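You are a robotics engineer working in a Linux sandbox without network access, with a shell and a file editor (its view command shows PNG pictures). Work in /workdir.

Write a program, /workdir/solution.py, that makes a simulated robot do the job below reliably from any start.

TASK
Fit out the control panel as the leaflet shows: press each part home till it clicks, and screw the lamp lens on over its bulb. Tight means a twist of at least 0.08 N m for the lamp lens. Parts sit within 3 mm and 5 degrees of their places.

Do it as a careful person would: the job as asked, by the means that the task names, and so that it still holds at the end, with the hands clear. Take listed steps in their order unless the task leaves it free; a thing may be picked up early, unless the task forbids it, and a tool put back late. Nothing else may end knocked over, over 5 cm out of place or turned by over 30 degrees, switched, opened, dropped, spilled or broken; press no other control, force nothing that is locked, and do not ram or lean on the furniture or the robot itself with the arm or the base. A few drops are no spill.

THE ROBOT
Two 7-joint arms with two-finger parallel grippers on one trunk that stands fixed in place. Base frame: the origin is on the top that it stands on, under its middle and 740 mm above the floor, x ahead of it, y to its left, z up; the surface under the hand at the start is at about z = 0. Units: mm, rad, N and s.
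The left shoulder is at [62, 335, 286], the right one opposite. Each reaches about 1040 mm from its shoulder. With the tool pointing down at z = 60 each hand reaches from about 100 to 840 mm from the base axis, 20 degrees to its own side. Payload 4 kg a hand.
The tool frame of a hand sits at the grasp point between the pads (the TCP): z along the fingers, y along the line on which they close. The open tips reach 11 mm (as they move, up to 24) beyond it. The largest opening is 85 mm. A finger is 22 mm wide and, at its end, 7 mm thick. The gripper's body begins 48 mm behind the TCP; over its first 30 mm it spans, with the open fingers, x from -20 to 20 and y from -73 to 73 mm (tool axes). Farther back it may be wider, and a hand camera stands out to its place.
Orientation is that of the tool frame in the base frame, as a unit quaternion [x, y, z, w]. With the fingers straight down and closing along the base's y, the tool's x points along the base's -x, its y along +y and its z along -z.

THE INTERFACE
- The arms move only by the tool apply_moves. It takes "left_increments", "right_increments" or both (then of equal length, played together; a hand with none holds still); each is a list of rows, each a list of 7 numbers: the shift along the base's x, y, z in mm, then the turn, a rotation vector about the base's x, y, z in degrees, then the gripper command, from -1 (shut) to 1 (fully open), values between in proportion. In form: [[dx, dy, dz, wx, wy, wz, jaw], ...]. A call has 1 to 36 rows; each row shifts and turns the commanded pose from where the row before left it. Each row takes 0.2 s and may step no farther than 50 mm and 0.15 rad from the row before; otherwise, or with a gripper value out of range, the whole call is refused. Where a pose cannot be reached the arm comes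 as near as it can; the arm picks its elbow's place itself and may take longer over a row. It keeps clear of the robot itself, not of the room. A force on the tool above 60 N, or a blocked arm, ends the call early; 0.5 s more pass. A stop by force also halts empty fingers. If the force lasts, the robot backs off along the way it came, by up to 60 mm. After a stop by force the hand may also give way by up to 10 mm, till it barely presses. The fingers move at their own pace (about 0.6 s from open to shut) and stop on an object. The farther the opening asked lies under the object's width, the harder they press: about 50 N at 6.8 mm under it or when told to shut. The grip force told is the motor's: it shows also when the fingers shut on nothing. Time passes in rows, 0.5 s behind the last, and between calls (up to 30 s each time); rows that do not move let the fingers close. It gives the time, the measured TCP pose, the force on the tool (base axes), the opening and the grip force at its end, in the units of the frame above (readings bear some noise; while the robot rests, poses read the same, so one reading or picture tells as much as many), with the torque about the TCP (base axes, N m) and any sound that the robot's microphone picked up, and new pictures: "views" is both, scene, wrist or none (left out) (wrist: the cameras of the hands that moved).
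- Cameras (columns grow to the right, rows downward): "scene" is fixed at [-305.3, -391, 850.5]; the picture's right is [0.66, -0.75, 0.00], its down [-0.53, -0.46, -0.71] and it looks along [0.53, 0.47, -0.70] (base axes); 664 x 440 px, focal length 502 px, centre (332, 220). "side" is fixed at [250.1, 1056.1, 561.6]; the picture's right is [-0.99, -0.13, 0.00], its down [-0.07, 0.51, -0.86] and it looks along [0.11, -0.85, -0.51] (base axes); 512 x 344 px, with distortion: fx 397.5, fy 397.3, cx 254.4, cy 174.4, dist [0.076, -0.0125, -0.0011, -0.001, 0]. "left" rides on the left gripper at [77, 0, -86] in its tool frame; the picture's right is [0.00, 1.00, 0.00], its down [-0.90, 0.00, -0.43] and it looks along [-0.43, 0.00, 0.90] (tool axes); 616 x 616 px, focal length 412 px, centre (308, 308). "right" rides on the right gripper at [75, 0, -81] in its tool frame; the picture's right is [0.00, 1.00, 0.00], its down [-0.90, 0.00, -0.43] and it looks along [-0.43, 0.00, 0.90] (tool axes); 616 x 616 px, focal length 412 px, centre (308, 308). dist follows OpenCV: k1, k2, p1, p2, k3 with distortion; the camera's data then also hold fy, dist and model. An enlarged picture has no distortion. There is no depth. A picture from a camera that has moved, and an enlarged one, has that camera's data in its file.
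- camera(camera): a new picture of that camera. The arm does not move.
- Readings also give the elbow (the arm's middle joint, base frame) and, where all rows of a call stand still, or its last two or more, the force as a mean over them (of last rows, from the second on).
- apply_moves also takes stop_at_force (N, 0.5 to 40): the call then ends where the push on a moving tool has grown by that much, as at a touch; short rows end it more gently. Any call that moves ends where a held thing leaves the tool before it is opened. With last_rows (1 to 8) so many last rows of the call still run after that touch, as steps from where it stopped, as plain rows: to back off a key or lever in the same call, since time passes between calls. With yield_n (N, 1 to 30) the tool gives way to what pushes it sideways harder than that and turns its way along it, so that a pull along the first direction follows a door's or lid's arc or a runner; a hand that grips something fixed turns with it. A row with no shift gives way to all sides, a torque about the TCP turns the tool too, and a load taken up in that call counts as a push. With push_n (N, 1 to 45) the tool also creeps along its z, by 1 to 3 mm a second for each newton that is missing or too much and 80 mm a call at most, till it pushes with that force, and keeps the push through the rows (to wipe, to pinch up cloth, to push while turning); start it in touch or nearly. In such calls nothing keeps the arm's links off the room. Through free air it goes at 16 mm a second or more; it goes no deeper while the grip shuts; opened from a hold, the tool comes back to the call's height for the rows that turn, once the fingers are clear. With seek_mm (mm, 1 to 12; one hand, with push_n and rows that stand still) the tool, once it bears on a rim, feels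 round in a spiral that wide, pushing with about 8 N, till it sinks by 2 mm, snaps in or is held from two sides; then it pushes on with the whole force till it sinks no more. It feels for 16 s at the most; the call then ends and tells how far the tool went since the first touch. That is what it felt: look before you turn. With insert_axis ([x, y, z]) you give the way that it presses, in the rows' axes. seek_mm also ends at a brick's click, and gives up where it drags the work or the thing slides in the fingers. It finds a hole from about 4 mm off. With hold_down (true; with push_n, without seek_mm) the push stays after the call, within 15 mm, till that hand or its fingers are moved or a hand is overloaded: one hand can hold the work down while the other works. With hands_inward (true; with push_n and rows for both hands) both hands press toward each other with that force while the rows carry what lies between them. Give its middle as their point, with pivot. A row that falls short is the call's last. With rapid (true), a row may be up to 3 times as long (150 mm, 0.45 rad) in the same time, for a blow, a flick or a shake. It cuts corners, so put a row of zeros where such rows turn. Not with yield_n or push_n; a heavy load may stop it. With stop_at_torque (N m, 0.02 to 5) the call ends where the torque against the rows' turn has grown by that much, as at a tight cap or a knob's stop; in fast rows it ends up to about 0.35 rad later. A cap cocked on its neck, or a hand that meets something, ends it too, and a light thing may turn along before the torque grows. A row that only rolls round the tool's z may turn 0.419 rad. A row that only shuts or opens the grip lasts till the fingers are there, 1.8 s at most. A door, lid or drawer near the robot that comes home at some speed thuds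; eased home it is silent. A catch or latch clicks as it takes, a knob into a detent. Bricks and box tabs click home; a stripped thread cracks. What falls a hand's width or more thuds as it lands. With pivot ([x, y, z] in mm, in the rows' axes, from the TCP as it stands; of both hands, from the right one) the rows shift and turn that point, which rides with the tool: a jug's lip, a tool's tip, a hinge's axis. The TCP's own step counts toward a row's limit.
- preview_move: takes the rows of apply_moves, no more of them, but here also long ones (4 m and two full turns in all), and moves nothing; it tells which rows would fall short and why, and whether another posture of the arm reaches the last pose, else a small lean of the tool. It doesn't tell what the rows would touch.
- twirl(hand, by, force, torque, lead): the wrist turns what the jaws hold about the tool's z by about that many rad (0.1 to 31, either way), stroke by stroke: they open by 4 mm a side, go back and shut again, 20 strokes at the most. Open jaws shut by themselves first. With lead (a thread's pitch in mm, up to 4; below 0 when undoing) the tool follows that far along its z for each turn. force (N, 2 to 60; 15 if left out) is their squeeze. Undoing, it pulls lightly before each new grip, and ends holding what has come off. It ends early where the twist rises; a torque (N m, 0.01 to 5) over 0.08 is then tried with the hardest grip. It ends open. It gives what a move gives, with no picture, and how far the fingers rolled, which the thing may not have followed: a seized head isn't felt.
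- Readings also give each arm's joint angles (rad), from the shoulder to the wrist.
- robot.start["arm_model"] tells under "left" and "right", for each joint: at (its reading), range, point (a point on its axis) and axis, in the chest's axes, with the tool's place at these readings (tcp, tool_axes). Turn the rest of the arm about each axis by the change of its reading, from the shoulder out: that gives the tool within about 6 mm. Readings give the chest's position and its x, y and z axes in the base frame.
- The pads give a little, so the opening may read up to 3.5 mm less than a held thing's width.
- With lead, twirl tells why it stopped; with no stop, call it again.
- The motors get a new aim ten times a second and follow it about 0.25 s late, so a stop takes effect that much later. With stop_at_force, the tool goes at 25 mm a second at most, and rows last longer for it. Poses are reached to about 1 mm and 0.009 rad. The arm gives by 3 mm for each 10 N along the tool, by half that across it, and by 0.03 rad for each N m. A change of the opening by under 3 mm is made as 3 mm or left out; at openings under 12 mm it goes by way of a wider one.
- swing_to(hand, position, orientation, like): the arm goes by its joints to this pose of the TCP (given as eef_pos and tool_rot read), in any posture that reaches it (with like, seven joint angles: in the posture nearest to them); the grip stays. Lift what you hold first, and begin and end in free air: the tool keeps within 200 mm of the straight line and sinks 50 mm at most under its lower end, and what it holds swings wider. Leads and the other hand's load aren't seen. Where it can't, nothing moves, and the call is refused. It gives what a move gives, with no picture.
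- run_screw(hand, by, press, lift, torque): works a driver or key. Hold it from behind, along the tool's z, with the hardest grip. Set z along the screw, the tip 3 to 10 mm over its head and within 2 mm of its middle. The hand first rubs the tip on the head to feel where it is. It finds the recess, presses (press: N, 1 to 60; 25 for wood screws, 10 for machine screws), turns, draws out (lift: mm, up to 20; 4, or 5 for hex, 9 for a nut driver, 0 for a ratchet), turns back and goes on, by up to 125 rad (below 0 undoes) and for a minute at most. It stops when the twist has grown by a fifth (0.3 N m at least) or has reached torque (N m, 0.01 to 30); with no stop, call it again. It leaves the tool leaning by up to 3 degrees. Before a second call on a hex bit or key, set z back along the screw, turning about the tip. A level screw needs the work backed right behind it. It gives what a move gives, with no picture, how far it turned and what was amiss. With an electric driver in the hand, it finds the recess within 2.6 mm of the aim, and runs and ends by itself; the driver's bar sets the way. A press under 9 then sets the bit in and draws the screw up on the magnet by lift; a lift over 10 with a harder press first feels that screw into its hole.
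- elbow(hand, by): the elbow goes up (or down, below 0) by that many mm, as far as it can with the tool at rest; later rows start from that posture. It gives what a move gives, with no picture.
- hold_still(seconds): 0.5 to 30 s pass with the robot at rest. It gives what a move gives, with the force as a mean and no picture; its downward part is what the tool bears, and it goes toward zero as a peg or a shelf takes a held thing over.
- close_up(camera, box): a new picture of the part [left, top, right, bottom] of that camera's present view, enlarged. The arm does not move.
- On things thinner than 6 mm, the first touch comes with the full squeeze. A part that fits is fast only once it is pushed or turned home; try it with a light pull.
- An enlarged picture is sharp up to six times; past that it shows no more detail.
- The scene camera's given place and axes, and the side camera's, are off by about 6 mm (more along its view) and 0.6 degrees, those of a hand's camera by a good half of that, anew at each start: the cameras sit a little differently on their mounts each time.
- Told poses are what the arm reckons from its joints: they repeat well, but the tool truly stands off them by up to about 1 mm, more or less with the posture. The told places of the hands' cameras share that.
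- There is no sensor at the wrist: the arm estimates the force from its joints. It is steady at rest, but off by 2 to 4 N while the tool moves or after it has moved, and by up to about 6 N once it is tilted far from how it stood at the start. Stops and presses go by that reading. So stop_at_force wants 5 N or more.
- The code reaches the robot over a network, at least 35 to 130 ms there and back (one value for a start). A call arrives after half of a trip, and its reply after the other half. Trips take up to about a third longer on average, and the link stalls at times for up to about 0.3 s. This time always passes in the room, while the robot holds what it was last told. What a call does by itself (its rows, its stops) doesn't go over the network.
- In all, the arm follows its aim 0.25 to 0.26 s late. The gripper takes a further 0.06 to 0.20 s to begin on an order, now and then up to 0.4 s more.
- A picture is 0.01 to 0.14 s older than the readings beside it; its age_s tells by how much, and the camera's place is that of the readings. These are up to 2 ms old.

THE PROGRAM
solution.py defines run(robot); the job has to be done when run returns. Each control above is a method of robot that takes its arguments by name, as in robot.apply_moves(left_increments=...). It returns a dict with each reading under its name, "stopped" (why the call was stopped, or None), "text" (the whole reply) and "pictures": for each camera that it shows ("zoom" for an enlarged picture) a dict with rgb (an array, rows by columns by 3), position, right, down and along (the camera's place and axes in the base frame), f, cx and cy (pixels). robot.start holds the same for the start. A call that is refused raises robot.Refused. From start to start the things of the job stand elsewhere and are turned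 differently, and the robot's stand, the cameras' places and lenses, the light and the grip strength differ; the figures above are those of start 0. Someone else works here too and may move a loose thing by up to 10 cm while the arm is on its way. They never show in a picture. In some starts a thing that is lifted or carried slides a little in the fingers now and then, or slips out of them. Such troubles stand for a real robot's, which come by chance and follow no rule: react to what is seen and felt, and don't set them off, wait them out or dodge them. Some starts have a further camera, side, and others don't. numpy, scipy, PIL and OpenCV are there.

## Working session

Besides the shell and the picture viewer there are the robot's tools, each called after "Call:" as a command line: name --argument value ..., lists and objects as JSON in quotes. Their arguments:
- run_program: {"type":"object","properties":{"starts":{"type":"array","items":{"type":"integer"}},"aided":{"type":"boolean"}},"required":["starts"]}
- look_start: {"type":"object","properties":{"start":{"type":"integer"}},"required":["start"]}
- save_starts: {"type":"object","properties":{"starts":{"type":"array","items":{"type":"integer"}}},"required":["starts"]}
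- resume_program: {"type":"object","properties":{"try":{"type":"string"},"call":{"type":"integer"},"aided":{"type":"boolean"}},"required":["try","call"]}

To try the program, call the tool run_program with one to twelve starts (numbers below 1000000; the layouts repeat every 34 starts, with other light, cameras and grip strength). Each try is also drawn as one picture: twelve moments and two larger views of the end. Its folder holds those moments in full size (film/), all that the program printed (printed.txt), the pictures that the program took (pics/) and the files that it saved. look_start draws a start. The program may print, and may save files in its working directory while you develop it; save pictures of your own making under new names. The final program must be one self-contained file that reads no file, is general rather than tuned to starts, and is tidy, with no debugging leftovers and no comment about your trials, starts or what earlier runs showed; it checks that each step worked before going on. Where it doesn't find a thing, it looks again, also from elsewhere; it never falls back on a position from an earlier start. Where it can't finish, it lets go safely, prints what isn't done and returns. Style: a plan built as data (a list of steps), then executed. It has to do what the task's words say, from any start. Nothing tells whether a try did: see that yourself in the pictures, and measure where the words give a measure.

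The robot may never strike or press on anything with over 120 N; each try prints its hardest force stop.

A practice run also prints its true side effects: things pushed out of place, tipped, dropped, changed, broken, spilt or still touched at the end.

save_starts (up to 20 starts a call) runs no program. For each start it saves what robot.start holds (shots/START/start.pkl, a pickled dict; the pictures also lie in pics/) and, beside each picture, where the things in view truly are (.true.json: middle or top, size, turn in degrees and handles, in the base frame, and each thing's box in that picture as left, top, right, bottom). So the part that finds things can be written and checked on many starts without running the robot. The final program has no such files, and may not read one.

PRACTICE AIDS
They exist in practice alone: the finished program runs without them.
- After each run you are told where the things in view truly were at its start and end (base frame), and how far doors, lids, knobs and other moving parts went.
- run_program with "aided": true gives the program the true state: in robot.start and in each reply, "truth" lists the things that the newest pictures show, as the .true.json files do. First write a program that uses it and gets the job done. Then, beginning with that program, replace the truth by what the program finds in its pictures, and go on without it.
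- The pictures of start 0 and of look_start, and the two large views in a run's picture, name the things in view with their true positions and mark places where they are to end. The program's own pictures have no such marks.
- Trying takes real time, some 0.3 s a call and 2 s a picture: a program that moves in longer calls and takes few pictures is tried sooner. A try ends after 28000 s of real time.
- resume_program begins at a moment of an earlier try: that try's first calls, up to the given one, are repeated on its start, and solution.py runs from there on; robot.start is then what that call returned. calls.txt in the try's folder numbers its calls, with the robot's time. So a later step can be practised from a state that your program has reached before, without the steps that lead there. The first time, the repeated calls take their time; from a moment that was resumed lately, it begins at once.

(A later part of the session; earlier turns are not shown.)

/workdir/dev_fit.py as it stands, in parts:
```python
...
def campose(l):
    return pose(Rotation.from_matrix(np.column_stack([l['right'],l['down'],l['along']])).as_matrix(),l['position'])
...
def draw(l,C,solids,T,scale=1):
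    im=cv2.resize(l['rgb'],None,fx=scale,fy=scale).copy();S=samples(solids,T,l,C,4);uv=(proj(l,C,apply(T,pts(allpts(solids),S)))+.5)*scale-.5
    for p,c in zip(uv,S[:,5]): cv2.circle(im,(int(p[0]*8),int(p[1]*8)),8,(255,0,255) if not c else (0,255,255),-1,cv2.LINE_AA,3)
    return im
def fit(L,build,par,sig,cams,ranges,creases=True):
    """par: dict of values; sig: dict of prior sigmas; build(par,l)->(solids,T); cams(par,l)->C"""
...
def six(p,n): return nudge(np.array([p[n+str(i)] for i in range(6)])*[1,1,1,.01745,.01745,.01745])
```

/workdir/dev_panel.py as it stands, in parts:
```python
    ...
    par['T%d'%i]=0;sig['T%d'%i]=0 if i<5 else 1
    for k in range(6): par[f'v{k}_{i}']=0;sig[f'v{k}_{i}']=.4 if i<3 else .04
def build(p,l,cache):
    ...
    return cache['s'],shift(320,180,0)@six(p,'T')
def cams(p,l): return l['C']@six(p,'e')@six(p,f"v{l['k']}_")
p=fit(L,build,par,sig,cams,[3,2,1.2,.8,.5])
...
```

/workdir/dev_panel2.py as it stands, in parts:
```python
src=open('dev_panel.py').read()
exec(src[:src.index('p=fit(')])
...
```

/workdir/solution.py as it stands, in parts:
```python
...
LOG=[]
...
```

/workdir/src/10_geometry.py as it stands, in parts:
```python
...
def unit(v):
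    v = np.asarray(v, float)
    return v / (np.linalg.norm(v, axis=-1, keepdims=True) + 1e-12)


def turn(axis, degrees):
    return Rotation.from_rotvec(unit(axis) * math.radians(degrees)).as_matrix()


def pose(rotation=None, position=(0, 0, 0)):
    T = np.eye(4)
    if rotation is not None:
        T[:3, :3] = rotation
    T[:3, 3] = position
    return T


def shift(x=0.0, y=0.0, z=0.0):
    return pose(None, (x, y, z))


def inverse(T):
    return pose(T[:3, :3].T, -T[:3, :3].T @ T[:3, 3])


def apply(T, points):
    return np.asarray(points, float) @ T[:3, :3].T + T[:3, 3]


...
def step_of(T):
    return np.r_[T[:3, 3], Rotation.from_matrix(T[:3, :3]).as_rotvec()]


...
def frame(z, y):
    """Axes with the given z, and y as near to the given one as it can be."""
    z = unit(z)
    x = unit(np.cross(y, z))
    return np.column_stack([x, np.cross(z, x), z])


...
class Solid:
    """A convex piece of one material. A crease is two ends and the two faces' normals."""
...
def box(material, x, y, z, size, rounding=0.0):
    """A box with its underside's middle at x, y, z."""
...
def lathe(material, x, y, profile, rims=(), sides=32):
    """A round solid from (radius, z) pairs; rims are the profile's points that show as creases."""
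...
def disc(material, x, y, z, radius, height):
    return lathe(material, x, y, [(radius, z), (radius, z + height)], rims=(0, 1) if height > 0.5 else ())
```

View /workdir/pics/a.png

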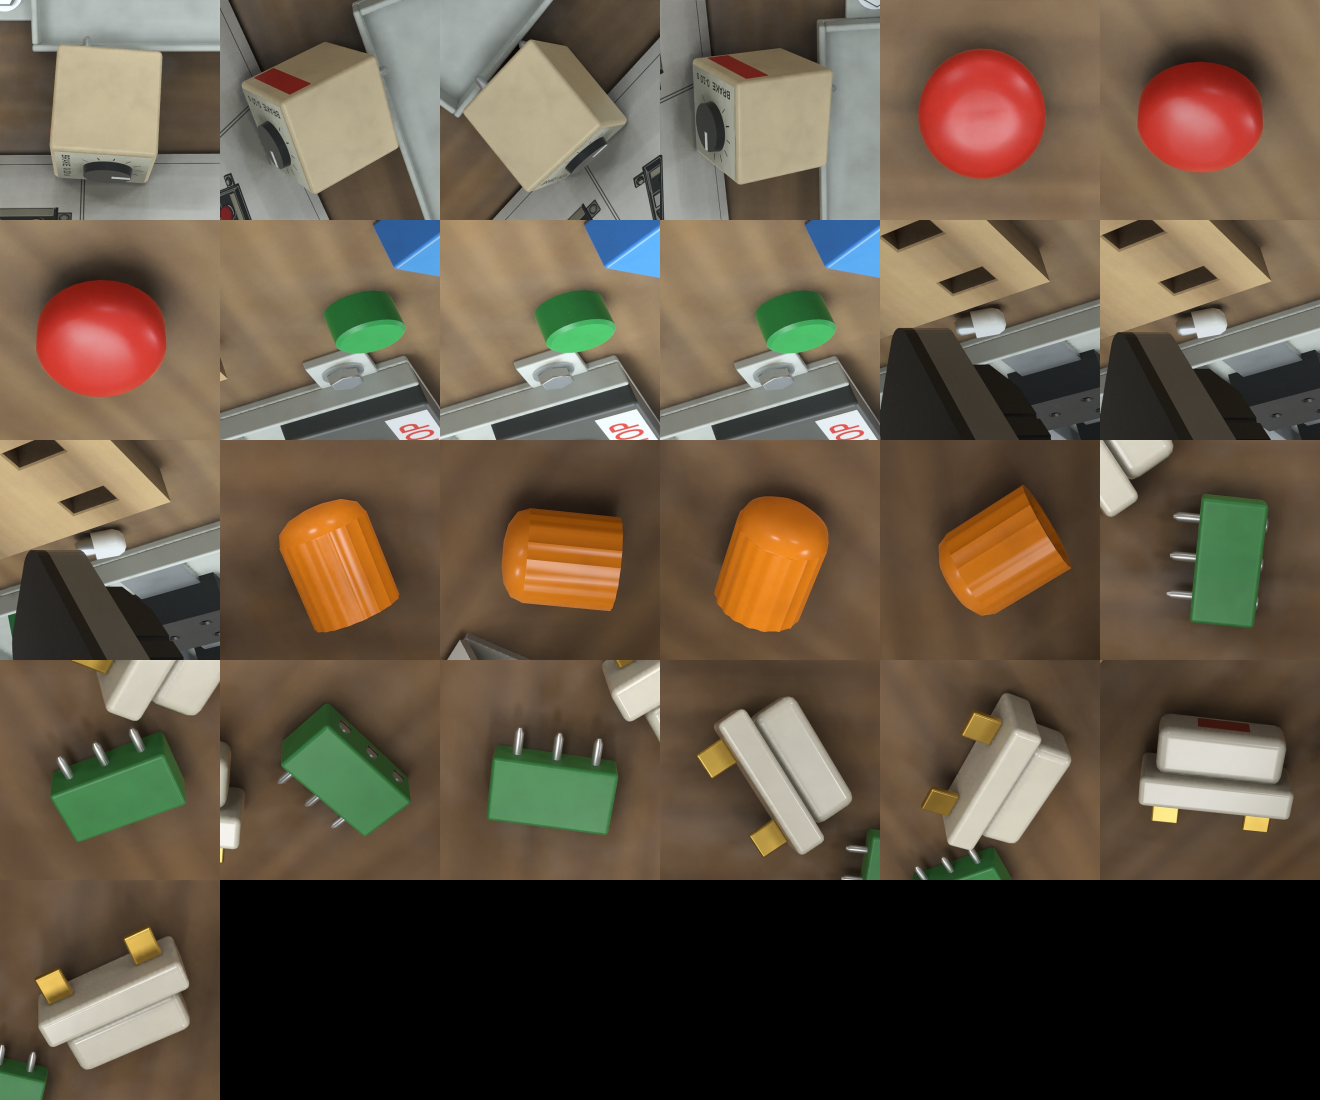

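```bash
cd /workdir; cat > dev_panel3.py <<'E'
exec(open('dev_fit.py').read())
p0=pickle.load(open('panelfit2.pkl','rb'))
L=[l for l in pickle.load(open('runs/006_start0/log.pkl','rb')) if l['tag']=='panel']
for i,l in enumerate(L): l['k']=i//3
L2=[l for l in pickle.load(open('runs/007_start0/log.pkl','rb')) if l['tag']=='panel' and l['hand']=='right']
for i,l in enumerate(L2): l['k']=6+i
L+=L2
for l in L: l['C']=campose(l)@six(p0,'e')@six(p0,f"v{l['k']}_")
T0=shift(320.45,181.94,0.75)@six(p0,'T')
par=dict(bz=28,dz=30,dr=16,sz=38,sr=5,sr2=4,lz=38,lr=10,li=5.6,ldz=28.5,barx=-83,barl=62,barw=316,lx=-105,ll=16,lw=308,wx=113,ww=316,wz=14,wt=2.5,gx=92,gy=168,gl=24,gw=22,gz=3,fl=3,ux=24,ul=9.6,uw=300,uz=18,al=33,aw=300,az=8,nz=9,nr=7,ny=170,gx2=-92)
def build(p,l,cache):
    if 's' not in cache:
        g=type('o',(),p);S=[]
        for i in range(3):
            S.append(box('skip',-10,123-56*i,g.fl,(46,28,26-g.fl)));S.append(box('w',68,123-52*i,g.fl,(70,30,26-g.fl)))
            S.append(disc('m',-76,40-80*i,g.bz,g.dr,g.dz-g.bz));S.append(lathe('w',-76,40-80*i,[(g.sr,g.dz),(g.sr,g.sz-1.5),(g.sr2,g.sz)],rims=(2,)))
        S.append(box('skip',-10,-86,g.fl,(50,48,26-g.fl)))
        for i in range(2): S.append(box('g',68,-50-70*i,g.fl,(18,42,24-g.fl)))
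        S.append(disc('d',-76,120,g.ldz,g.lr,g.lz-g.ldz));S.append(lathe('h',-76,120,[(g.li,g.lz+.01)]));S.append(lathe('h',-76,120,[(g.dr,g.ldz)]))
        S.append(box('d',g.barx,0,g.wz,(g.barl,g.barw,g.bz-g.wz),1));S.append(box('d',g.ux,0,g.fl,(g.ul,g.uw,g.uz-g.fl)));S.append(box('d',-10,0,g.fl,(g.al,g.aw,g.az-g.fl)))
        S.append(Solid(box('w',g.lx,0,g.bz,(g.ll,g.lw,.01)).corners,'w'))
        S.append(box('w',g.wx-g.wt/2,0,0,(g.wt,g.ww,g.wz)))
        for a in(-1,1):
            S.append(box('w',0,a*(g.ww-g.wt)/2,0,(2*g.wx,g.wt,g.wz)))
            for x in (g.gx,g.gx2): S.append(box('w',x,a*g.gy,0,(g.gl,g.gw,g.gz)));S.append(disc('w',x,a*g.ny,g.gz,g.nr,g.nz-g.gz))
        cache['s']=S
    return cache['s'],T0
cams=lambda p,l:l['C']
p=fit(L,build,par,{},cams,[3,3,2,2,1.2,.8,.5])
print({k:round(float(v),1) for k,v in p.items()})
T=[draw(L[i],cams(p,L[i]),*build(p,L[i],{})) for i in (3,9,10,19)]
cv2.imwrite('pics/a.png',np.vstack([np.hstack(T[i:i+2]) for i in range(0,len(T),2)])[...,::-1])
E
time python3 dev_panel3.py
```

```text
3 23197 median mm 0.16908737550675218
3 23479 median mm 0.16529486886828976
2 23329 median mm 0.14721988776609746
2 23336 median mm 0.145816312993523
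1.2 22438 median mm 0.11564456866219104
0.8 21819 median mm 0.10681984615524423
0.5 21557 median mm 0.10525898170117912
{'bz': 26.2, 'dz': 30.0, 'dr': 16.1, 'sz': 38.3, 'sr': 5.0, 'sr2': 3.4, 'lz': 38.8, 'lr': 9.8, 'li': 5.9, 'ldz': 28.0, 'barx': -83.2, 'barl': 62.1, 'barw': 316.7, 'lx': -105.0, 'll': 18.2, 'lw': 307.8, 'wx': 113.3, 'ww': 318.5, 'wz': 15.3, 'wt': 4.0, 'gx': 90.0, 'gy': 166.0, 'gl': 25.7, 'gw': 22.1, 'gz': 4.6, 'fl': 4.0, 'ux': 24.0, 'ul': 9.6, 'uw': 303.2, 'uz': 17.8, 'al': 33.3, 'aw': 303.1, 'az': 7.8, 'nz': 12.9, 'nr': 6.7, 'ny': 169.7, 'gx2': -90.0}
real	0m13.266s
user	0m14.756s
sys	0m0.224s
```

View /workdir/pics/a.png

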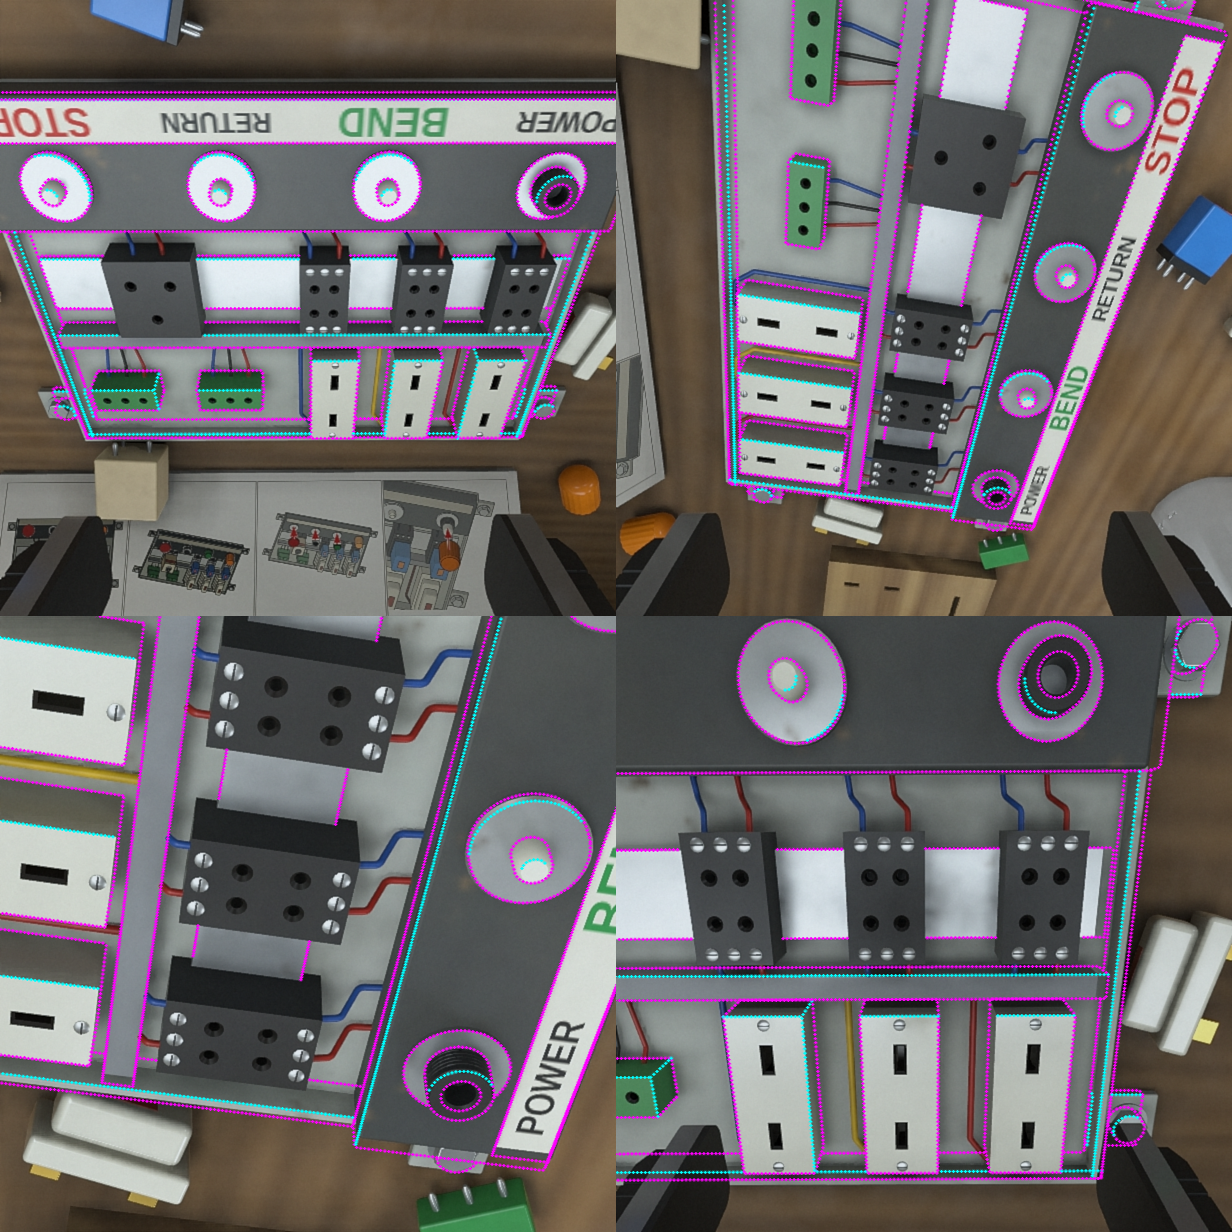

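```bash
cd /workdir; python3 - <<'E'
s=open('dev_panel3.py').read()
s=s.replace('181.94','179.94').replace('123-','125-').replace('-86,','-84,').replace('-50-70','-48-70').replace('40-80','42-80').replace('-76,120','-76,122').replace('lz=38,','lz=42,').replace('bz=28,','bz=27.5,').replace('ww=316,wz=14,wt=2.5','ww=320,wz=16,wt=3').replace('barw=316','barw=320').replace('wx=113','wx=114').replace('gx=92,gy=168,gl=24,gw=22,gz=3,fl=3','gx=90,gy=168,gl=26,gw=22,gz=4,fl=4').replace('nz=9','nz=12')
s=s.replace("T=[draw","T=[draw").replace("for i in (3,9,10,19)]","for i in (10,19)]")
open('dev_panel3.py','w').write(s)
E
python3 dev_panel3.py | tail -2; cp pics/a.png pics/b.png
cat > dev_parts.py <<'E'
exec(open('dev_fit.py').read())
import sys
p0=pickle.load(open('panelfit2.pkl','rb'))
A=pickle.load(open('runs/006_start0/log.pkl','rb'));B=pickle.load(open('runs/007_start0/log.pkl','rb'))
# left hand-eye from panel
src=open('dev_panel.py').read();exec(src[src.index('def build'):src.index('def cams')])
LL=[l for l in B if l['tag']=='panel' and l['hand']=='left']
for i,l in enumerate(LL): l['C']=campose(l);l['k']=i
sig={k:0 for k in p0};pl=dict(p0)
for i in range(6):
    pl['e%d'%i]=0;sig['e%d'%i]=10 if i<3 else .5
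    for k in range(3): pl[f'v{k}_{i}']=0;sig[f'v{k}_{i}']=.3 if i<3 else .03
pl=fit(LL,build,pl,sig,lambda p,l:l['C']@six(p,'e')@six(p,f"v{l['k']}_"),[6,6,4,4,3,2,1,.5])
print('left',[round(pl['e%d'%i],2) for i in range(6)])
for l in A+B: l['C']=campose(l)@six(pl if l['hand']=='left' else p0,'e')
pickle.dump(A+B,open('calib0.pkl','wb'))
E
python3 dev_parts.py
```

```text
0.5 22240 median mm 0.100629499577729
{'bz': 26.2, 'dz': 30.0, 'dr': 16.1, 'sz': 38.3, 'sr': 5.0, 'sr2': 3.4, 'lz': 38.8, 'lr': 9.8, 'li': 5.9, 'ldz': 28.0, 'barx': -83.2, 'barl': 62.2, 'barw': 318.3, 'lx': -105.0, 'll': 18.2, 'lw': 312.0, 'wx': 113.2, 'ww': 319.7, 'wz': 15.5, 'wt': 2.7, 'gx': 91.4, 'gy': 168.6, 'gl': 25.8, 'gw': 22.3, 'gz': 1.9, 'fl': 4.0, 'ux': 24.0, 'ul': 9.6, 'uw': 299.2, 'uz': 17.8, 'al': 33.3, 'aw': 299.3, 'az': 7.8, 'nz': 11.2, 'nr': 7.2, 'ny': 172.5, 'gx2': -90.4}
6 3250 median mm 0.4429349455631502
6 3309 median mm 0.09721213113614821
4 3384 median mm 0.08244479248519507
4 3367 median mm 0.08278112367748865
3 3400 median mm 0.07825781301242517
2 3415 median mm 0.06666209004627897
1 3417 median mm 0.059889322679227946
0.5 3383 median mm 0.053954306875556135
left [np.float64(-3.74), np.float64(-1.25), np.float64(-0.61), np.float64(0.15), np.float64(0.17), np.float64(0.04)]
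```

View /workdir/pics/b.png

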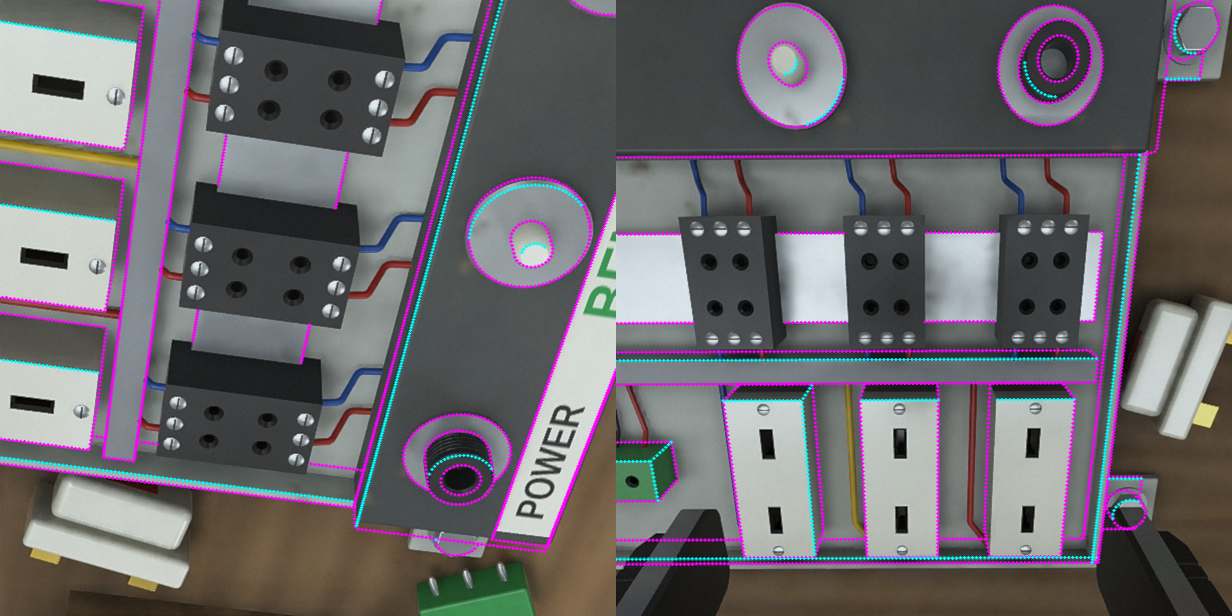

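```bash
cd /workdir
python3 - <<'E'
exec(open('src/10_geometry.py').read())
import pickle
np.set_printoptions(precision=3,suppress=True,linewidth=200)
for s in (0,1):
  d=pickle.load(open(f'shots/{s}/start.pkl','rb'))
  for h in ('left','right'):
    m=d['arm_model'][h];T=np.eye(4);P=[];A=[]
    for p,a,q in zip(m['point'],m['axis'],m['at']):
        P.append(apply(T,p));A.append(T[:3,:3]@a)
        R=Rotation.from_rotvec(-unit(a)*q).as_matrix();T=T@pose(R,p-R@p)
    print(h,np.array(P).round(1).tolist(),np.array(A).round(2).tolist(),apply(T,m['tcp']),(T[:3,:3]@np.array(m['tool_axes']).T).round(2).tolist())
E
```

```text
left [[60.0, 330.0, -128.3], [60.0, 335.4, 0.0], [60.0, 341.7, 210.4], [60.0, 335.3, 420.8], [60.0, 329.0, 629.3], [60.0, 328.8, 735.2], [60.0, 328.6, 902.7]] [[0.0, 0.0, -1.0], [-0.0, 1.0, 0.0], [-0.0, 0.0, 1.0], [-0.0, 1.0, 0.0], [0.0, -0.0, 1.0], [0.0, 1.0, -0.0], [-0.0, 0.0, 1.0]] [  59.965  328.654 1044.673] [[-1.0, -0.0, -0.0], [0.0, -1.0, 0.0], [-0.0, 0.0, 1.0]]
right [[60.0, -330.0, -128.3], [60.0, -335.4, 0.0], [60.0, -341.7, 210.5], [60.0, -335.3, 420.8], [59.9, -329.0, 629.2], [59.9, -328.9, 735.1], [59.8, -328.7, 902.6]] [[0.0, 0.0, 1.0], [0.0, 1.0, 0.0], [0.0, 0.0, -1.0], [0.0, 1.0, 0.0], [0.0, -0.0, -1.0], [-0.0, 1.0, 0.0], [0.0, 0.0, -1.0]] [  59.73  -328.662 1044.58 ] [[-1.0, 0.0, -0.0], [-0.0, -1.0, -0.0], [-0.0, -0.0, 1.0]]
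left [[60.0, 330.0, -128.3], [60.1, 335.3, 0.0], [60.0, 341.7, 210.3], [60.0, 335.4, 420.8], [60.1, 329.0, 629.3], [60.0, 328.8, 735.2], [60.1, 328.6, 902.6]] [[0.0, 0.0, -1.0], [-0.0, 1.0, 0.0], [0.0, 0.0, 1.0], [-0.0, 1.0, 0.0], [0.0, -0.0, 1.0], [-0.0, 1.0, -0.0], [0.0, 0.0, 1.0]] [  60.107  328.567 1044.694] [[-1.0, 0.0, 0.0], [-0.0, -1.0, 0.0], [0.0, 0.0, 1.0]]
right [[60.0, -330.0, -128.3], [60.0, -335.3, -0.0], [60.0, -341.7, 210.4], [60.1, -335.3, 420.7], [60.0, -329.0, 629.2], [60.0, -328.7, 735.0], [60.1, -328.6, 902.4]] [[0.0, 0.0, 1.0], [0.0, 1.0, 0.0], [-0.0, 0.0, -1.0], [0.0, 1.0, 0.0], [0.0, 0.0, -1.0], [0.0, 1.0, 0.0], [-0.0, -0.0, -1.0]] [  60.159 -328.652 1044.533] [[-1.0, -0.0, 0.0], [0.0, -1.0, 0.0], [0.0, 0.0, 1.0]]
```

```bash
cd /workdir; cat > src/30_arm.py <<'E'
class Arm:
    """Kinematics of one arm, from the model that the robot tells."""

    def __init__(self, model, chest):
        unwound, points, axes = chest, [], []
        for point, axis, angle in zip(model["point"], model["axis"], model["at"]):
            points.append(apply(unwound, point))
            axes.append(unwound[:3, :3] @ unit(axis))
            back = Rotation.from_rotvec(-unit(axis) * angle).as_matrix()
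            unwound = unwound @ pose(back, point - back @ point)
        self.points, self.axes = np.array(points), np.array(axes)
        self.tool = unwound @ pose(np.array(model["tool_axes"]).T, model["tcp"])
        self.limits = np.array(model["range"], float)
        self.signs = np.sign((self.axes * [Z, Y, Z, Y, Z, Y, Z]).sum(1))
        self.shoulder = np.r_[self.points[0, :2], self.points[1, 2]]
        self.cross = np.array([np.cross(np.eye(3), axis) for axis in self.axes])

    def forward(self, q):
        """Joint points, joint axes and tool poses for a batch of postures."""
        q = np.atleast_2d(q)
        R, t = np.tile(np.eye(3), (len(q), 1, 1)), np.zeros((len(q), 3))
        points, axes = np.empty((len(q), 7, 3)), np.empty((len(q), 7, 3))
        sin, cos = np.sin(q)[..., None, None], np.cos(q)[..., None, None]
        turns = np.eye(3) + sin * self.cross + (1 - cos) * (self.cross @ self.cross)
        for i in range(7):
            points[:, i] = R @ self.points[i] + t
            axes[:, i] = R @ self.axes[i]
            R = R @ turns[:, i]
            t = points[:, i] - R @ self.points[i]
        tool = np.tile(np.eye(4), (len(q), 1, 1))
        tool[:, :3, :3] = R @ self.tool[:3, :3]
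        tool[:, :3, 3] = R @ self.tool[:3, 3] + t
        return points, axes, tool

    def settle(self, q, target, rounds=4):
        """The postures nearest to q that reach the target, and which of them do."""
        q = np.array(q, float, ndmin=2)
        for k in range(rounds + 1):
            points, axes, tool = self.forward(q)
            twist = Rotation.from_matrix(target[..., :3, :3] @ tool[:, :3, :3].swapaxes(1, 2)).as_rotvec()
            error = np.hstack([target[..., :3, 3] - tool[:, :3, 3], 300 * twist])
            if k == rounds:
                return q, np.abs(error).max(1) < 1.0
            J = np.concatenate([np.cross(axes, tool[:, None, :3, 3] - points), 300 * axes], 2)
            q += (J @ np.linalg.solve(J.swapaxes(1, 2) @ J + 25 * np.eye(6), error[..., None]))[..., 0]

    def slack(self, q):
        """The least room that any joint has left, with the straight elbow counted early."""
        room = np.minimum(q - self.limits[:, 0], self.limits[:, 1] - q)
        return np.minimum(room.min(-1), q[..., 3] - 0.25)

    def postures(self, target, slack=0.1):
        """Postures that reach a tool pose, with the elbow swivelled to various places."""
        upper, fore = self.points[3, 2] - self.points[1, 2], self.points[5, 2] - self.points[3, 2]
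        wrist = target[:3, 3] - target[:3, 2] * (self.tool[2, 3] - self.points[5, 2])
        span = np.linalg.norm(wrist - self.shoulder)
        if not 235 < span < upper + fore - 3:
            return np.empty((0, 7))
        along = unit(wrist - self.shoulder)
        up = unit(Z - along * along[2] - 1e-3 * X)
        swivel = np.radians(np.arange(-90, 91, 15))[:, None]
        side = up * np.cos(swivel) + np.cross(along, up) * np.sin(swivel)
        lift = math.acos((upper ** 2 + span ** 2 - fore ** 2) / (2 * upper * span))
        bend = math.acos((span ** 2 - upper ** 2 - fore ** 2) / (2 * upper * fore))
        link, hinge = along * math.cos(lift) + side * math.sin(lift), np.cross(side, along)
        shoulder = np.stack([np.cross(hinge, link), hinge, link], 2)
        hand = (shoulder @ turn(Y, math.degrees(bend))).swapaxes(1, 2) @ target[:3, :3] @ self.tool[:3, :3].T
        q = np.array([np.column_stack([a, np.full(len(a), bend), b])
                      for a in self.ball_angles(shoulder) for b in self.ball_angles(hand)])
        q = q.reshape(-1, 7) * self.signs
        q = q[self.slack(q) > slack - 0.06]
        if len(q):
            q, reached = self.settle(q, target)
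            q = q[reached & (self.slack(q) > slack)]
        return q

    @staticmethod
    def ball_angles(R):
        """Both sets of z, y, z angles of these rotations."""
        return [np.column_stack([np.arctan2(s * R[:, 1, 2], s * R[:, 0, 2]),
                                 s * np.arccos(np.clip(R[:, 2, 2], -1, 1)),
                                 np.arctan2(s * R[:, 2, 1], -s * R[:, 2, 0])]) for s in (1, -1)]
E
cat > exp.py <<'E'
import pickle,time
np.set_printoptions(precision=3,suppress=True,linewidth=200)
DOWN=np.diag([-1.,1,-1])
def run(robot):
    st=robot.start;arms={h:Arm(st['arm_model'][h],shift(*st['chest position'])) for h in('left','right')}
    S={'r':st};LOG=[];MV=[]
    tool=lambda h:pose(Rotation.from_quat(S['r'][h+'_tool_rot']).as_matrix(),S['r'][h+'_eef_pos'])
    Q=lambda h:np.array(S['r'][h+'_joint angles'])
    def swing(h,T):
        qs=arms[h].postures(T);q=qs[np.argmin(((qs-Q(h))**2).sum(1)-2*np.minimum(arms[h].slack(qs),.5))];t=S['r']['clock'];q0=Q(h);t0=time.time()
        try: S['r']=robot.swing_to(hand=h,position=T[:3,3].tolist(),orientation=Rotation.from_matrix(T[:3,:3]).as_quat().tolist(),like=q.tolist())
        except robot.Refused as e: print('refused',e);return
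        print('swing',h,'dq',round(np.abs(q-q0).max(),2),'t',round(S['r']['clock']-t,1),round(time.time()-t0,1),'qerr',Q(h)-q,'err',step_of(inverse(T)@tool(h)),'fk',step_of(inverse(arms[h].forward(Q(h))[2][0])@tool(h))[:3],S['r']['stopped'])
    def move(h,T,jaw=1,**kw):
        T0=tool(h);d=T[:3,3]-T0[:3,3];w=Rotation.from_matrix(T[:3,:3]@T0[:3,:3].T).as_rotvec();n=max(1,int(np.ceil(max(np.linalg.norm(d)/30,np.linalg.norm(w)/.12))));q0=Q(h);t=S['r']['clock'];t0=time.time()
        S['r']=robot.apply_moves(**{h+'_increments':[[*map(float,d/n),*map(float,np.degrees(w)/n),jaw]]*n},**kw)
        q=q0
        for k in range(n): q,_=arms[h].settle(q,pose(Rotation.from_rotvec(w*(k+1)/n).as_matrix()@T0[:3,:3],T0[:3,3]+d*(k+1)/n))
        print('move',h,n,'t',round(S['r']['clock']-t,1),round(time.time()-t0,1),'qerr',Q(h)-q[0],'err',step_of(inverse(T)@tool(h)),S['r']['stopped'])
    def pic(h,box=(0,0,616,616)):
        z=robot.close_up(camera=h,box=list(box))['pictures']['zoom'];LOG.append(dict(z,hand=h,tools={k:tool(k) for k in arms},qs={k:Q(k) for k in arms},w={k:S['r'][k+'_grip_width'] for k in arms}))
    swing('right',pose(DOWN,(350,-300,300)));print(S['r']['text'])
    swing('right',pose(turn(Z,90)@DOWN,(200,-150,250)))
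    swing('right',pose(turn(Z,-150)@DOWN,(400,-450,250)))
    T=pose(turn(Z,-150)@DOWN,(400,-450,120))
    for k in range(3): move('right',T)
    move('right',shift(.5,.5,0)@tool('right'));move('right',tool('right'));move('right',shift(-.3,0,0)@tool('right'))
    move('right',pose(turn(Z,-90)@DOWN,(300,-200,200)))
    move('right',pose(turn(Z,0)@DOWN,(350,-100,300)))
    P=np.array([330,100,230.]);s=.7071
    A=pose(frame([0,-s,-s],-X),P);B=pose(frame([0,s,-s],X),P)
    print('cam sides',A[:3,0],B[:3,0])
    swing('left',A);swing('right',B@shift(z=-150));pic('right');pic('left')
    move('left',A,-.5);move('left',A,-.5);pic('right');pic('left')
    for z in(-80,-50,-40,-33):
        move('right',B@shift(z=z),-.3);print(S['r']['right_force'],S['r']['left_force'],S['r']['left_grip_width'],S['r']['right_grip_width'])
    print(S['r']['text']);pic('right');pic('left');robot.camera(camera='side')
    move('right',B@shift(z=-200),1)
    swing('right',pose(frame([-.5,.8,-.3],[.85,.5,0]),(520-100,-120,330)));pic('right')
    swing('right',pose(frame([.2,.9,-.4],Z),(300,-100,300)));pic('right')
    move('left',A,1);move('left',A,1);pic('right')
    swing('left',pose(frame([0,-s,-s],[0,s,-s]),P));pic('right')
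    swing('left',pose(DOWN,(400,450,300)))
    swing('right',pose(frame([-.55,.35,-.75],[-.5,-.85,0]),(220,-120,200)));pic('right')
    swing('right',pose(frame([-.7,.3,-.4],[-.4,-.9,0]),(250,-100,250)));pic('right')
    swing('right',pose(frame([-.7,.5,-.5],[-.6,-.8,0]),(250,130,200)));pic('right')
    pickle.dump(LOG,open('log.pkl','wb'))
E
cat src/10*.py src/30*.py exp.py > solution.py; python3 - <<'E'
exec(open('/workdir/solution.py').read())
st=pickle.load(open('/workdir/shots/0/start.pkl','rb'));arms={h:Arm(st['arm_model'][h],shift(*st['chest position'])) for h in('left','right')}
s=.7071;P=np.array([330,100,230.]);A=pose(frame([0,-s,-s],-X),P);B=pose(frame([0,s,-s],X),P)
t=time.time()
for h,T in [('left',A),('right',B@shift(z=-150)),('right',pose(frame([-.5,.8,-.3],[.85,.5,0]),(420,-120,330))),('right',pose(frame([.2,.9,-.4],Z),(300,-100,300))),('left',pose(frame([0,-s,-s],[0,s,-s]),P)),('right',pose(frame([-.55,.35,-.75],[-.5,-.85,0]),(220,-120,200))),('right',pose(frame([-.7,.3,-.4],[-.4,-.9,0]),(250,-100,250))),('right',pose(frame([-.7,.5,-.5],[-.6,-.8,0]),(250,130,200)))]:
    print(len(arms[h].postures(T)),T[:3,0])
print(time.time()-t)
E
```

```text
38 [ 0.    -0.707  0.707]
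36 [0.    0.707 0.707]
22 [-0.154  0.261  0.953]
0 [-0.976  0.217  0.   ]
40 [-1.  0. -0.]
34 [ 0.651 -0.383 -0.656]
22 [ 0.425 -0.189 -0.885]
25 [ 0.402 -0.302 -0.865]
0.01691436767578125
```

```bash
cd /workdir; sed -i 's/A=pose(frame(\[0,-s,-s\],-X),P);B=pose(frame(\[0,s,-s\],X),P)/A=pose(frame([0,-s,-s],X),P);B=pose(frame([0,s,-s],-X),P)/; s/frame(\[.2,.9,-.4\],Z),(300,-100,300)/frame([.2,.9,-.4],Z),(380,-10,300)/' exp.py; sed -i 's/qs=arms\[h\].postures(T);q=/qs=arms[h].postures(T)\n        if not len(qs): print("none");return\n        q=/' exp.py;  cat src/10*.py src/30*.py exp.py > solution.py; python3 -m py_compile solution.py
```

```text
(no output)
```

Call:
run_program --starts '[0]' --aided true

```text
start 0: the program ran to its end; ended at 90 s after 43 calls; force stops 0; side effects: none; picture: runs/008_start0/film.png
truly, at the start (base frame, mm): porcelain fuse middle [413.0, 554.0, 12.0], turned 123.0 degrees; porcelain fuse middle [343.0, 365.0, 12.0], turned -103.0 degrees; porcelain fuse middle [103.0, 153.0, 12.0], turned -21.0 degrees; link plug middle [453.0, 594.0, 7.0], turned 174.0 degrees; link plug middle [216.0, 383.0, 7.0], turned -153.0 degrees; blue relay middle [169.0, 120.0, 11.0], turned -109.0 degrees; blue relay middle [163.0, -100.0, 11.0], turned 33.0 degrees; blue relay middle [140.0, 7.0, 11.0], turned -145.0 degrees; brake timer middle [461.0, 53.0, 29.0], turned -4.0 degrees; pilot bulb middle [317.0, -9.0, 7.0], turned -18.0 degrees; lamp lens middle [494.0, 404.0, 15.0], turned -157.0 degrees; green button head middle [209.0, -39.0, 8.0], turned 46.0 degrees; black button head middle [111.0, -223.0, 8.0], turned -9.0 degrees; red button head middle [301.0, -313.0, 12.0], turned -109.0 degrees; fuse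 holder middle [285.0, 490.0, 9.0], turned -90.0 degrees; leaflet middle [581.0, 143.0, 133.0], turned -90.0 degrees
truly, at the end (base frame, mm): porcelain fuse middle [413.0, 554.0, 12.0], turned 123.0 degrees; porcelain fuse middle [343.0, 365.0, 12.0], turned -103.0 degrees; porcelain fuse middle [103.0, 153.0, 12.0], turned -21.0 degrees; link plug middle [453.0, 594.0, 7.0], turned 174.0 degrees; link plug middle [216.0, 383.0, 7.0], turned -153.0 degrees; blue relay middle [169.0, 120.0, 11.0], turned -109.0 degrees; blue relay middle [163.0, -100.0, 11.0], turned 33.0 degrees; blue relay middle [140.0, 7.0, 11.0], turned -145.0 degrees; brake timer middle [461.0, 53.0, 29.0], turned -4.0 degrees; pilot bulb middle [317.0, -9.0, 7.0], turned -18.0 degrees; lamp lens middle [494.0, 404.0, 15.0], turned -157.0 degrees; green button head middle [209.0, -39.0, 8.0], turned 46.0 degrees; black button head middle [111.0, -223.0, 8.0], turned -9.0 degrees; red button head middle [301.0, -313.0, 12.0], turned -109.0 degrees; fuse holder middle [285.0, 490.0, 9.0], turned -90.0 degrees; relay holder middle [330.0, -130.0, 9.0], turned -90.0 degrees
0] 21.6 30.1
move right 1 t 0.8 0.9 qerr [-0.006  0.002 -0.005  0.    -0.003 -0.     0.001] err [-0.283 -0.4   -0.8    0.001 -0.001  0.003] None
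[0.1, -1.1, 1.4] [0.0, 2.5, -1.4] 21.6 30.1
clock: 46.1
left_eef_pos: [330.0, 100.0, 229.7]
left_tool_rot: [0.653, 0.653, -0.272, 0.27]
left_force: [0.0, 2.5, -1.4]
left_ft_torque: [-0.14, -0.49, 0.04]
left_grip_width: 21.6
left_finger_force: 0.0
left_joint angles: [0.047, 0.194, 0.012, 2.3, -1.049, 0.96, -0.833]
left_elbow: [141.2, 332.0, 699.2]
right_eef_pos: [330.4, 76.3, 254.1]
right_tool_rot: [-0.652, 0.654, 0.271, 0.271]
right_force: [0.1, -1.1, 1.4]
right_ft_torque: [0.39, 0.15, 0.15]
right_grip_width: 30.1
right_finger_force: 0.5
right_joint angles: [2.841, -0.44, 2.014, 2.124, 2.534, -0.337, 1.421]
right_elbow: [231.1, -367.9, 669.1]
right joints allow a turn about the tool's z of: [4.712, -2.094]
chest position: [0.0, 0.0, 285.9]
chest axes: [[1.0, 0.0, 0.0], [0.0, 1.0, 0.0], [0.0, 0.0, 1.0]]
move right 6 t 2.3 1.2 qerr [ 0.05  -0.031  0.012  0.002  0.045  0.03  -0.047] err [ 0.141 -0.2    0.596  0.002  0.002 -0.002] None
swing right dq 2.42 t 7.8 4.1 qerr [-0.017 -0.01  -0.035  0.002  0.016  0.017 -0.014] err [-0.275  0.14   0.121 -0.001 -0.001 -0.004] fk [-0.3   -0.292 -0.009] None
swing right dq 1.64 t 5.7 2.9 qerr [-0.001 -0.001 -0.005 -0.003 -0.1   -0.003  0.101] err [-0.336 -0.144 -0.08   0.003  0.002 -0.004] fk [ 0.066 -0.532  0.163] None
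move left 1 t 1.4 0.7 qerr [ 0.002 -0.004 -0.     0.006 -0.006 -0.007 -0.001] err [ 0.283  0.     0.141 -0.007  0.003 -0.005] None
move left 1 t 0.9 0.4 qerr [ 0.001 -0.003 -0.001 -0.001  0.005  0.    -0.005] err [-0.495  0.    -0.495  0.001  0.002  0.001] None
swing left dq 1.57 t 5.4 2.8 qerr [ 0.001  0.003  0.003 -0.002  0.004  0.004  0.   ] err [-0.3    0.424  0.283  0.     0.004  0.   ] fk [-0.618 -0.016  0.185] None
swing left dq 1.05 t 3.9 2.2 qerr [ 0.04  -0.003  0.046  0.001 -0.005  0.001  0.009] err [ 0.3   -0.1   -0.3    0.     0.     0.002] fk [ 0.005 -0.32   0.303] None
swing right dq 2.55 t 8.3 6.0 qerr [ 0.001  0.022  0.02  -0.001 -0.023 -0.008  0.034] err [ 0.342 -0.459  0.111  0.002  0.002 -0.001] fk [0.303 0.551 0.305] None
swing right dq 0.36 t 2.0 1.2 qerr [-0.001  0.021  0.021 -0.    -0.017 -0.004  0.025] err [ 0.1   -0.066 -0.407  0.003  0.005  0.001] fk [-0.175  0.042  0.171] None
swing right dq 2.09 t 6.1 5.3 qerr [-0.035 -0.02  -0.065 -0.001  0.027 -0.044 -0.011] err [ 0.33   0.019  0.03   0.001  0.001 -0.001] fk [0.488 0.26  0.195] None
```

```bash
cd /workdir; grep -v -E "^(left|right)_|^chest|^clock" runs/008_start0/printed.txt | cut -c1-220;  python3 - <<'E'
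import pickle,cv2,numpy as np
L=pickle.load(open('runs/008_start0/log.pkl','rb'))
T=[cv2.resize(l['rgb'],(300,300),interpolation=cv2.INTER_AREA) for l in L]
while len(T)%5: T.append(T[0]*0)
cv2.imwrite('pics/a.png',np.vstack([np.hstack(T[i:i+5]) for i in range(0,len(T),5)])[...,::-1])
E
```

```text
swing right dq 1.24 t 3.9 2.8 qerr [-0.    -0.009 -0.011  0.004  0.01  -0.    -0.011] err [ 0.3   -0.3    0.4    0.002 -0.004 -0.002] fk [0.319 0.015 0.206] None
swing right dq 0.94 t 3.2 2.1 qerr [-0.006  0.009  0.004  0.001 -0.005 -0.008  0.01 ] err [-0.4    0.5    0.4    0.     0.003 -0.   ] fk [-0.381  0.008  0.113] None
swing right dq 2.12 t 7.0 3.7 qerr [-0.088 -0.037 -0.136 -0.     0.057  0.016 -0.066] err [-0.09   0.756 -0.2    0.001 -0.002 -0.   ] fk [ 0.154  0.575 -0.083] None
move right 5 t 1.8 1.2 qerr [ 0.012  0.006  0.016 -0.    -0.014 -0.001  0.011] err [ 0.304 -1.326 -0.4    0.002 -0.001 -0.   ] None
move right 1 t 0.8 0.5 qerr [-0.001 -0.002  0.001 -0.002  0.002  0.002  0.002] err [-0.413  0.916  0.7    0.001 -0.002 -0.002] None
move right 1 t 0.8 0.4 qerr [-0.006  0.007 -0.004  0.01   0.002 -0.014 -0.001] err [ 0.077 -0.533 -0.2   -0.006  0.009 -0.002] None
move right 1 t 0.8 0.8 qerr [-0.003  0.001 -0.    -0.    -0.001  0.001  0.003] err [-0.784  0.354 -0.004  0.002  0.001  0.002] None
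move right 1 t 0.8 0.7 qerr [ 0.001  0.001  0.     0.     0.001  0.    -0.003] err [0. 0. 0. 0. 0. 0.] None
move right 1 t 0.9 0.6 qerr [ 0.002  0.001  0.001 -0.001  0.001  0.    -0.002] err [0.26  0.15  0.003 0.    0.    0.   ] None
move right 10 t 2.7 1.5 qerr [ 0.005  0.007 -0.003 -0.003 -0.     0.002 -0.007] err [ 1.5   -0.1   -0.9   -0.006 -0.003  0.001] None
move right 14 t 3.4 1.8 qerr [ 0.01  -0.007  0.002 -0.003  0.009  0.015 -0.007] err [-0.5   -1.4    0.8    0.012  0.    -0.002] None
cam sides [ 0.     0.707 -0.707] [ 0.    -0.707 -0.707]
swing left dq 1.74 t 5.8 3.0 qerr [ 0.008  0.003  0.01  -0.001 -0.     0.006  0.001] err [-0.283 -0.5    0.424  0.004 -0.003 -0.002] fk [0.005 0.054 0.011] None
swing right dq 2.34 t 7.7 3.9 qerr [-0.006 -0.01  -0.012  0.004  0.007  0.009 -0.005] err [ 0.     0.6   -0.331 -0.001 -0.005 -0.001] fk [-0.271  0.072 -0.034] None
move left 1 t 1.5 0.7 qerr [ 0.002 -0.003 -0.    -0.001  0.005 -0.003 -0.001] err [ 0.495  0.6   -0.212 -0.003  0.004  0.004] None
move left 1 t 0.9 0.7 qerr [-0.     0.003 -0.    -0.001  0.001  0.004  0.   ] err [-0.071 -0.1    0.071  0.003 -0.001 -0.001] None
move right 3 t 1.4 0.7 qerr [ 0.003 -0.016 -0.005 -0.009  0.037 -0.002 -0.031] err [ 0.636 -0.7    0.309 -0.008  0.004  0.   ] None
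[0.8, 0.0, 0.1] [-0.2, 1.8, 0.0] 21.6 30.1
move right 1 t 1.0 0.5 qerr [ 0.005  0.009  0.002 -0.001  0.002  0.001 -0.007] err [-0.566  0.4    0.22   0.004  0.004 -0.002] None
[1.7, 0.7, 0.2] [-0.2, 1.7, 0.1] 21.6 30.1
move right 1 t 0.9 0.6 qerr [-0.005 -0.002 -0.004  0.002 -0.001  0.001  0.001] err [ 0.283  0.1   -0.164  0.    -0.001  0.   ] None
[1.0, 0.0, -0.1] [-0.2, 1.9, 0.0] 21.6 30.1
move right 1 t 0.8 0.9 qerr [-0.006  0.002 -0.005  0.    -0.003 -0.     0.001] err [-0.283 -0.4   -0.8    0.001 -0.001  0.003] None
[0.1, -1.1, 1.4] [0.0, 2.5, -1.4] 21.6 30.1
right joints allow a turn about the tool's z of: [4.712, -2.094]
move right 6 t 2.3 1.2 qerr [ 0.05  -0.031  0.012  0.002  0.045  0.03  -0.047] err [ 0.141 -0.2    0.596  0.002  0.002 -0.002] None
swing right dq 2.42 t 7.8 4.1 qerr [-0.017 -0.01  -0.035  0.002  0.016  0.017 -0.014] err [-0.275  0.14   0.121 -0.001 -0.001 -0.004] fk [-0.3   -0.292 -0.009] None
swing right dq 1.64 t 5.7 2.9 qerr [-0.001 -0.001 -0.005 -0.003 -0.1   -0.003  0.101] err [-0.336 -0.144 -0.08   0.003  0.002 -0.004] fk [ 0.066 -0.532  0.163] None
move left 1 t 1.4 0.7 qerr [ 0.002 -0.004 -0.     0.006 -0.006 -0.007 -0.001] err [ 0.283  0.     0.141 -0.007  0.003 -0.005] None
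move left 1 t 0.9 0.4 qerr [ 0.001 -0.003 -0.001 -0.001  0.005  0.    -0.005] err [-0.495  0.    -0.495  0.001  0.002  0.001] None
swing left dq 1.57 t 5.4 2.8 qerr [ 0.001  0.003  0.003 -0.002  0.004  0.004  0.   ] err [-0.3    0.424  0.283  0.     0.004  0.   ] fk [-0.618 -0.016  0.185] None
swing left dq 1.05 t 3.9 2.2 qerr [ 0.04  -0.003  0.046  0.001 -0.005  0.001  0.009] err [ 0.3   -0.1   -0.3    0.     0.     0.002] fk [ 0.005 -0.32   0.303] None
swing right dq 2.55 t 8.3 6.0 qerr [ 0.001  0.022  0.02  -0.001 -0.023 -0.008  0.034] err [ 0.342 -0.459  0.111  0.002  0.002 -0.001] fk [0.303 0.551 0.305] None
swing right dq 0.36 t 2.0 1.2 qerr [-0.001  0.021  0.021 -0.    -0.017 -0.004  0.025] err [ 0.1   -0.066 -0.407  0.003  0.005  0.001] fk [-0.175  0.042  0.171] None
swing right dq 2.09 t 6.1 5.3 qerr [-0.035 -0.02  -0.065 -0.001  0.027 -0.044 -0.011] err [ 0.33   0.019  0.03   0.001  0.001 -0.001] fk [0.488 0.26  0.195] None
```

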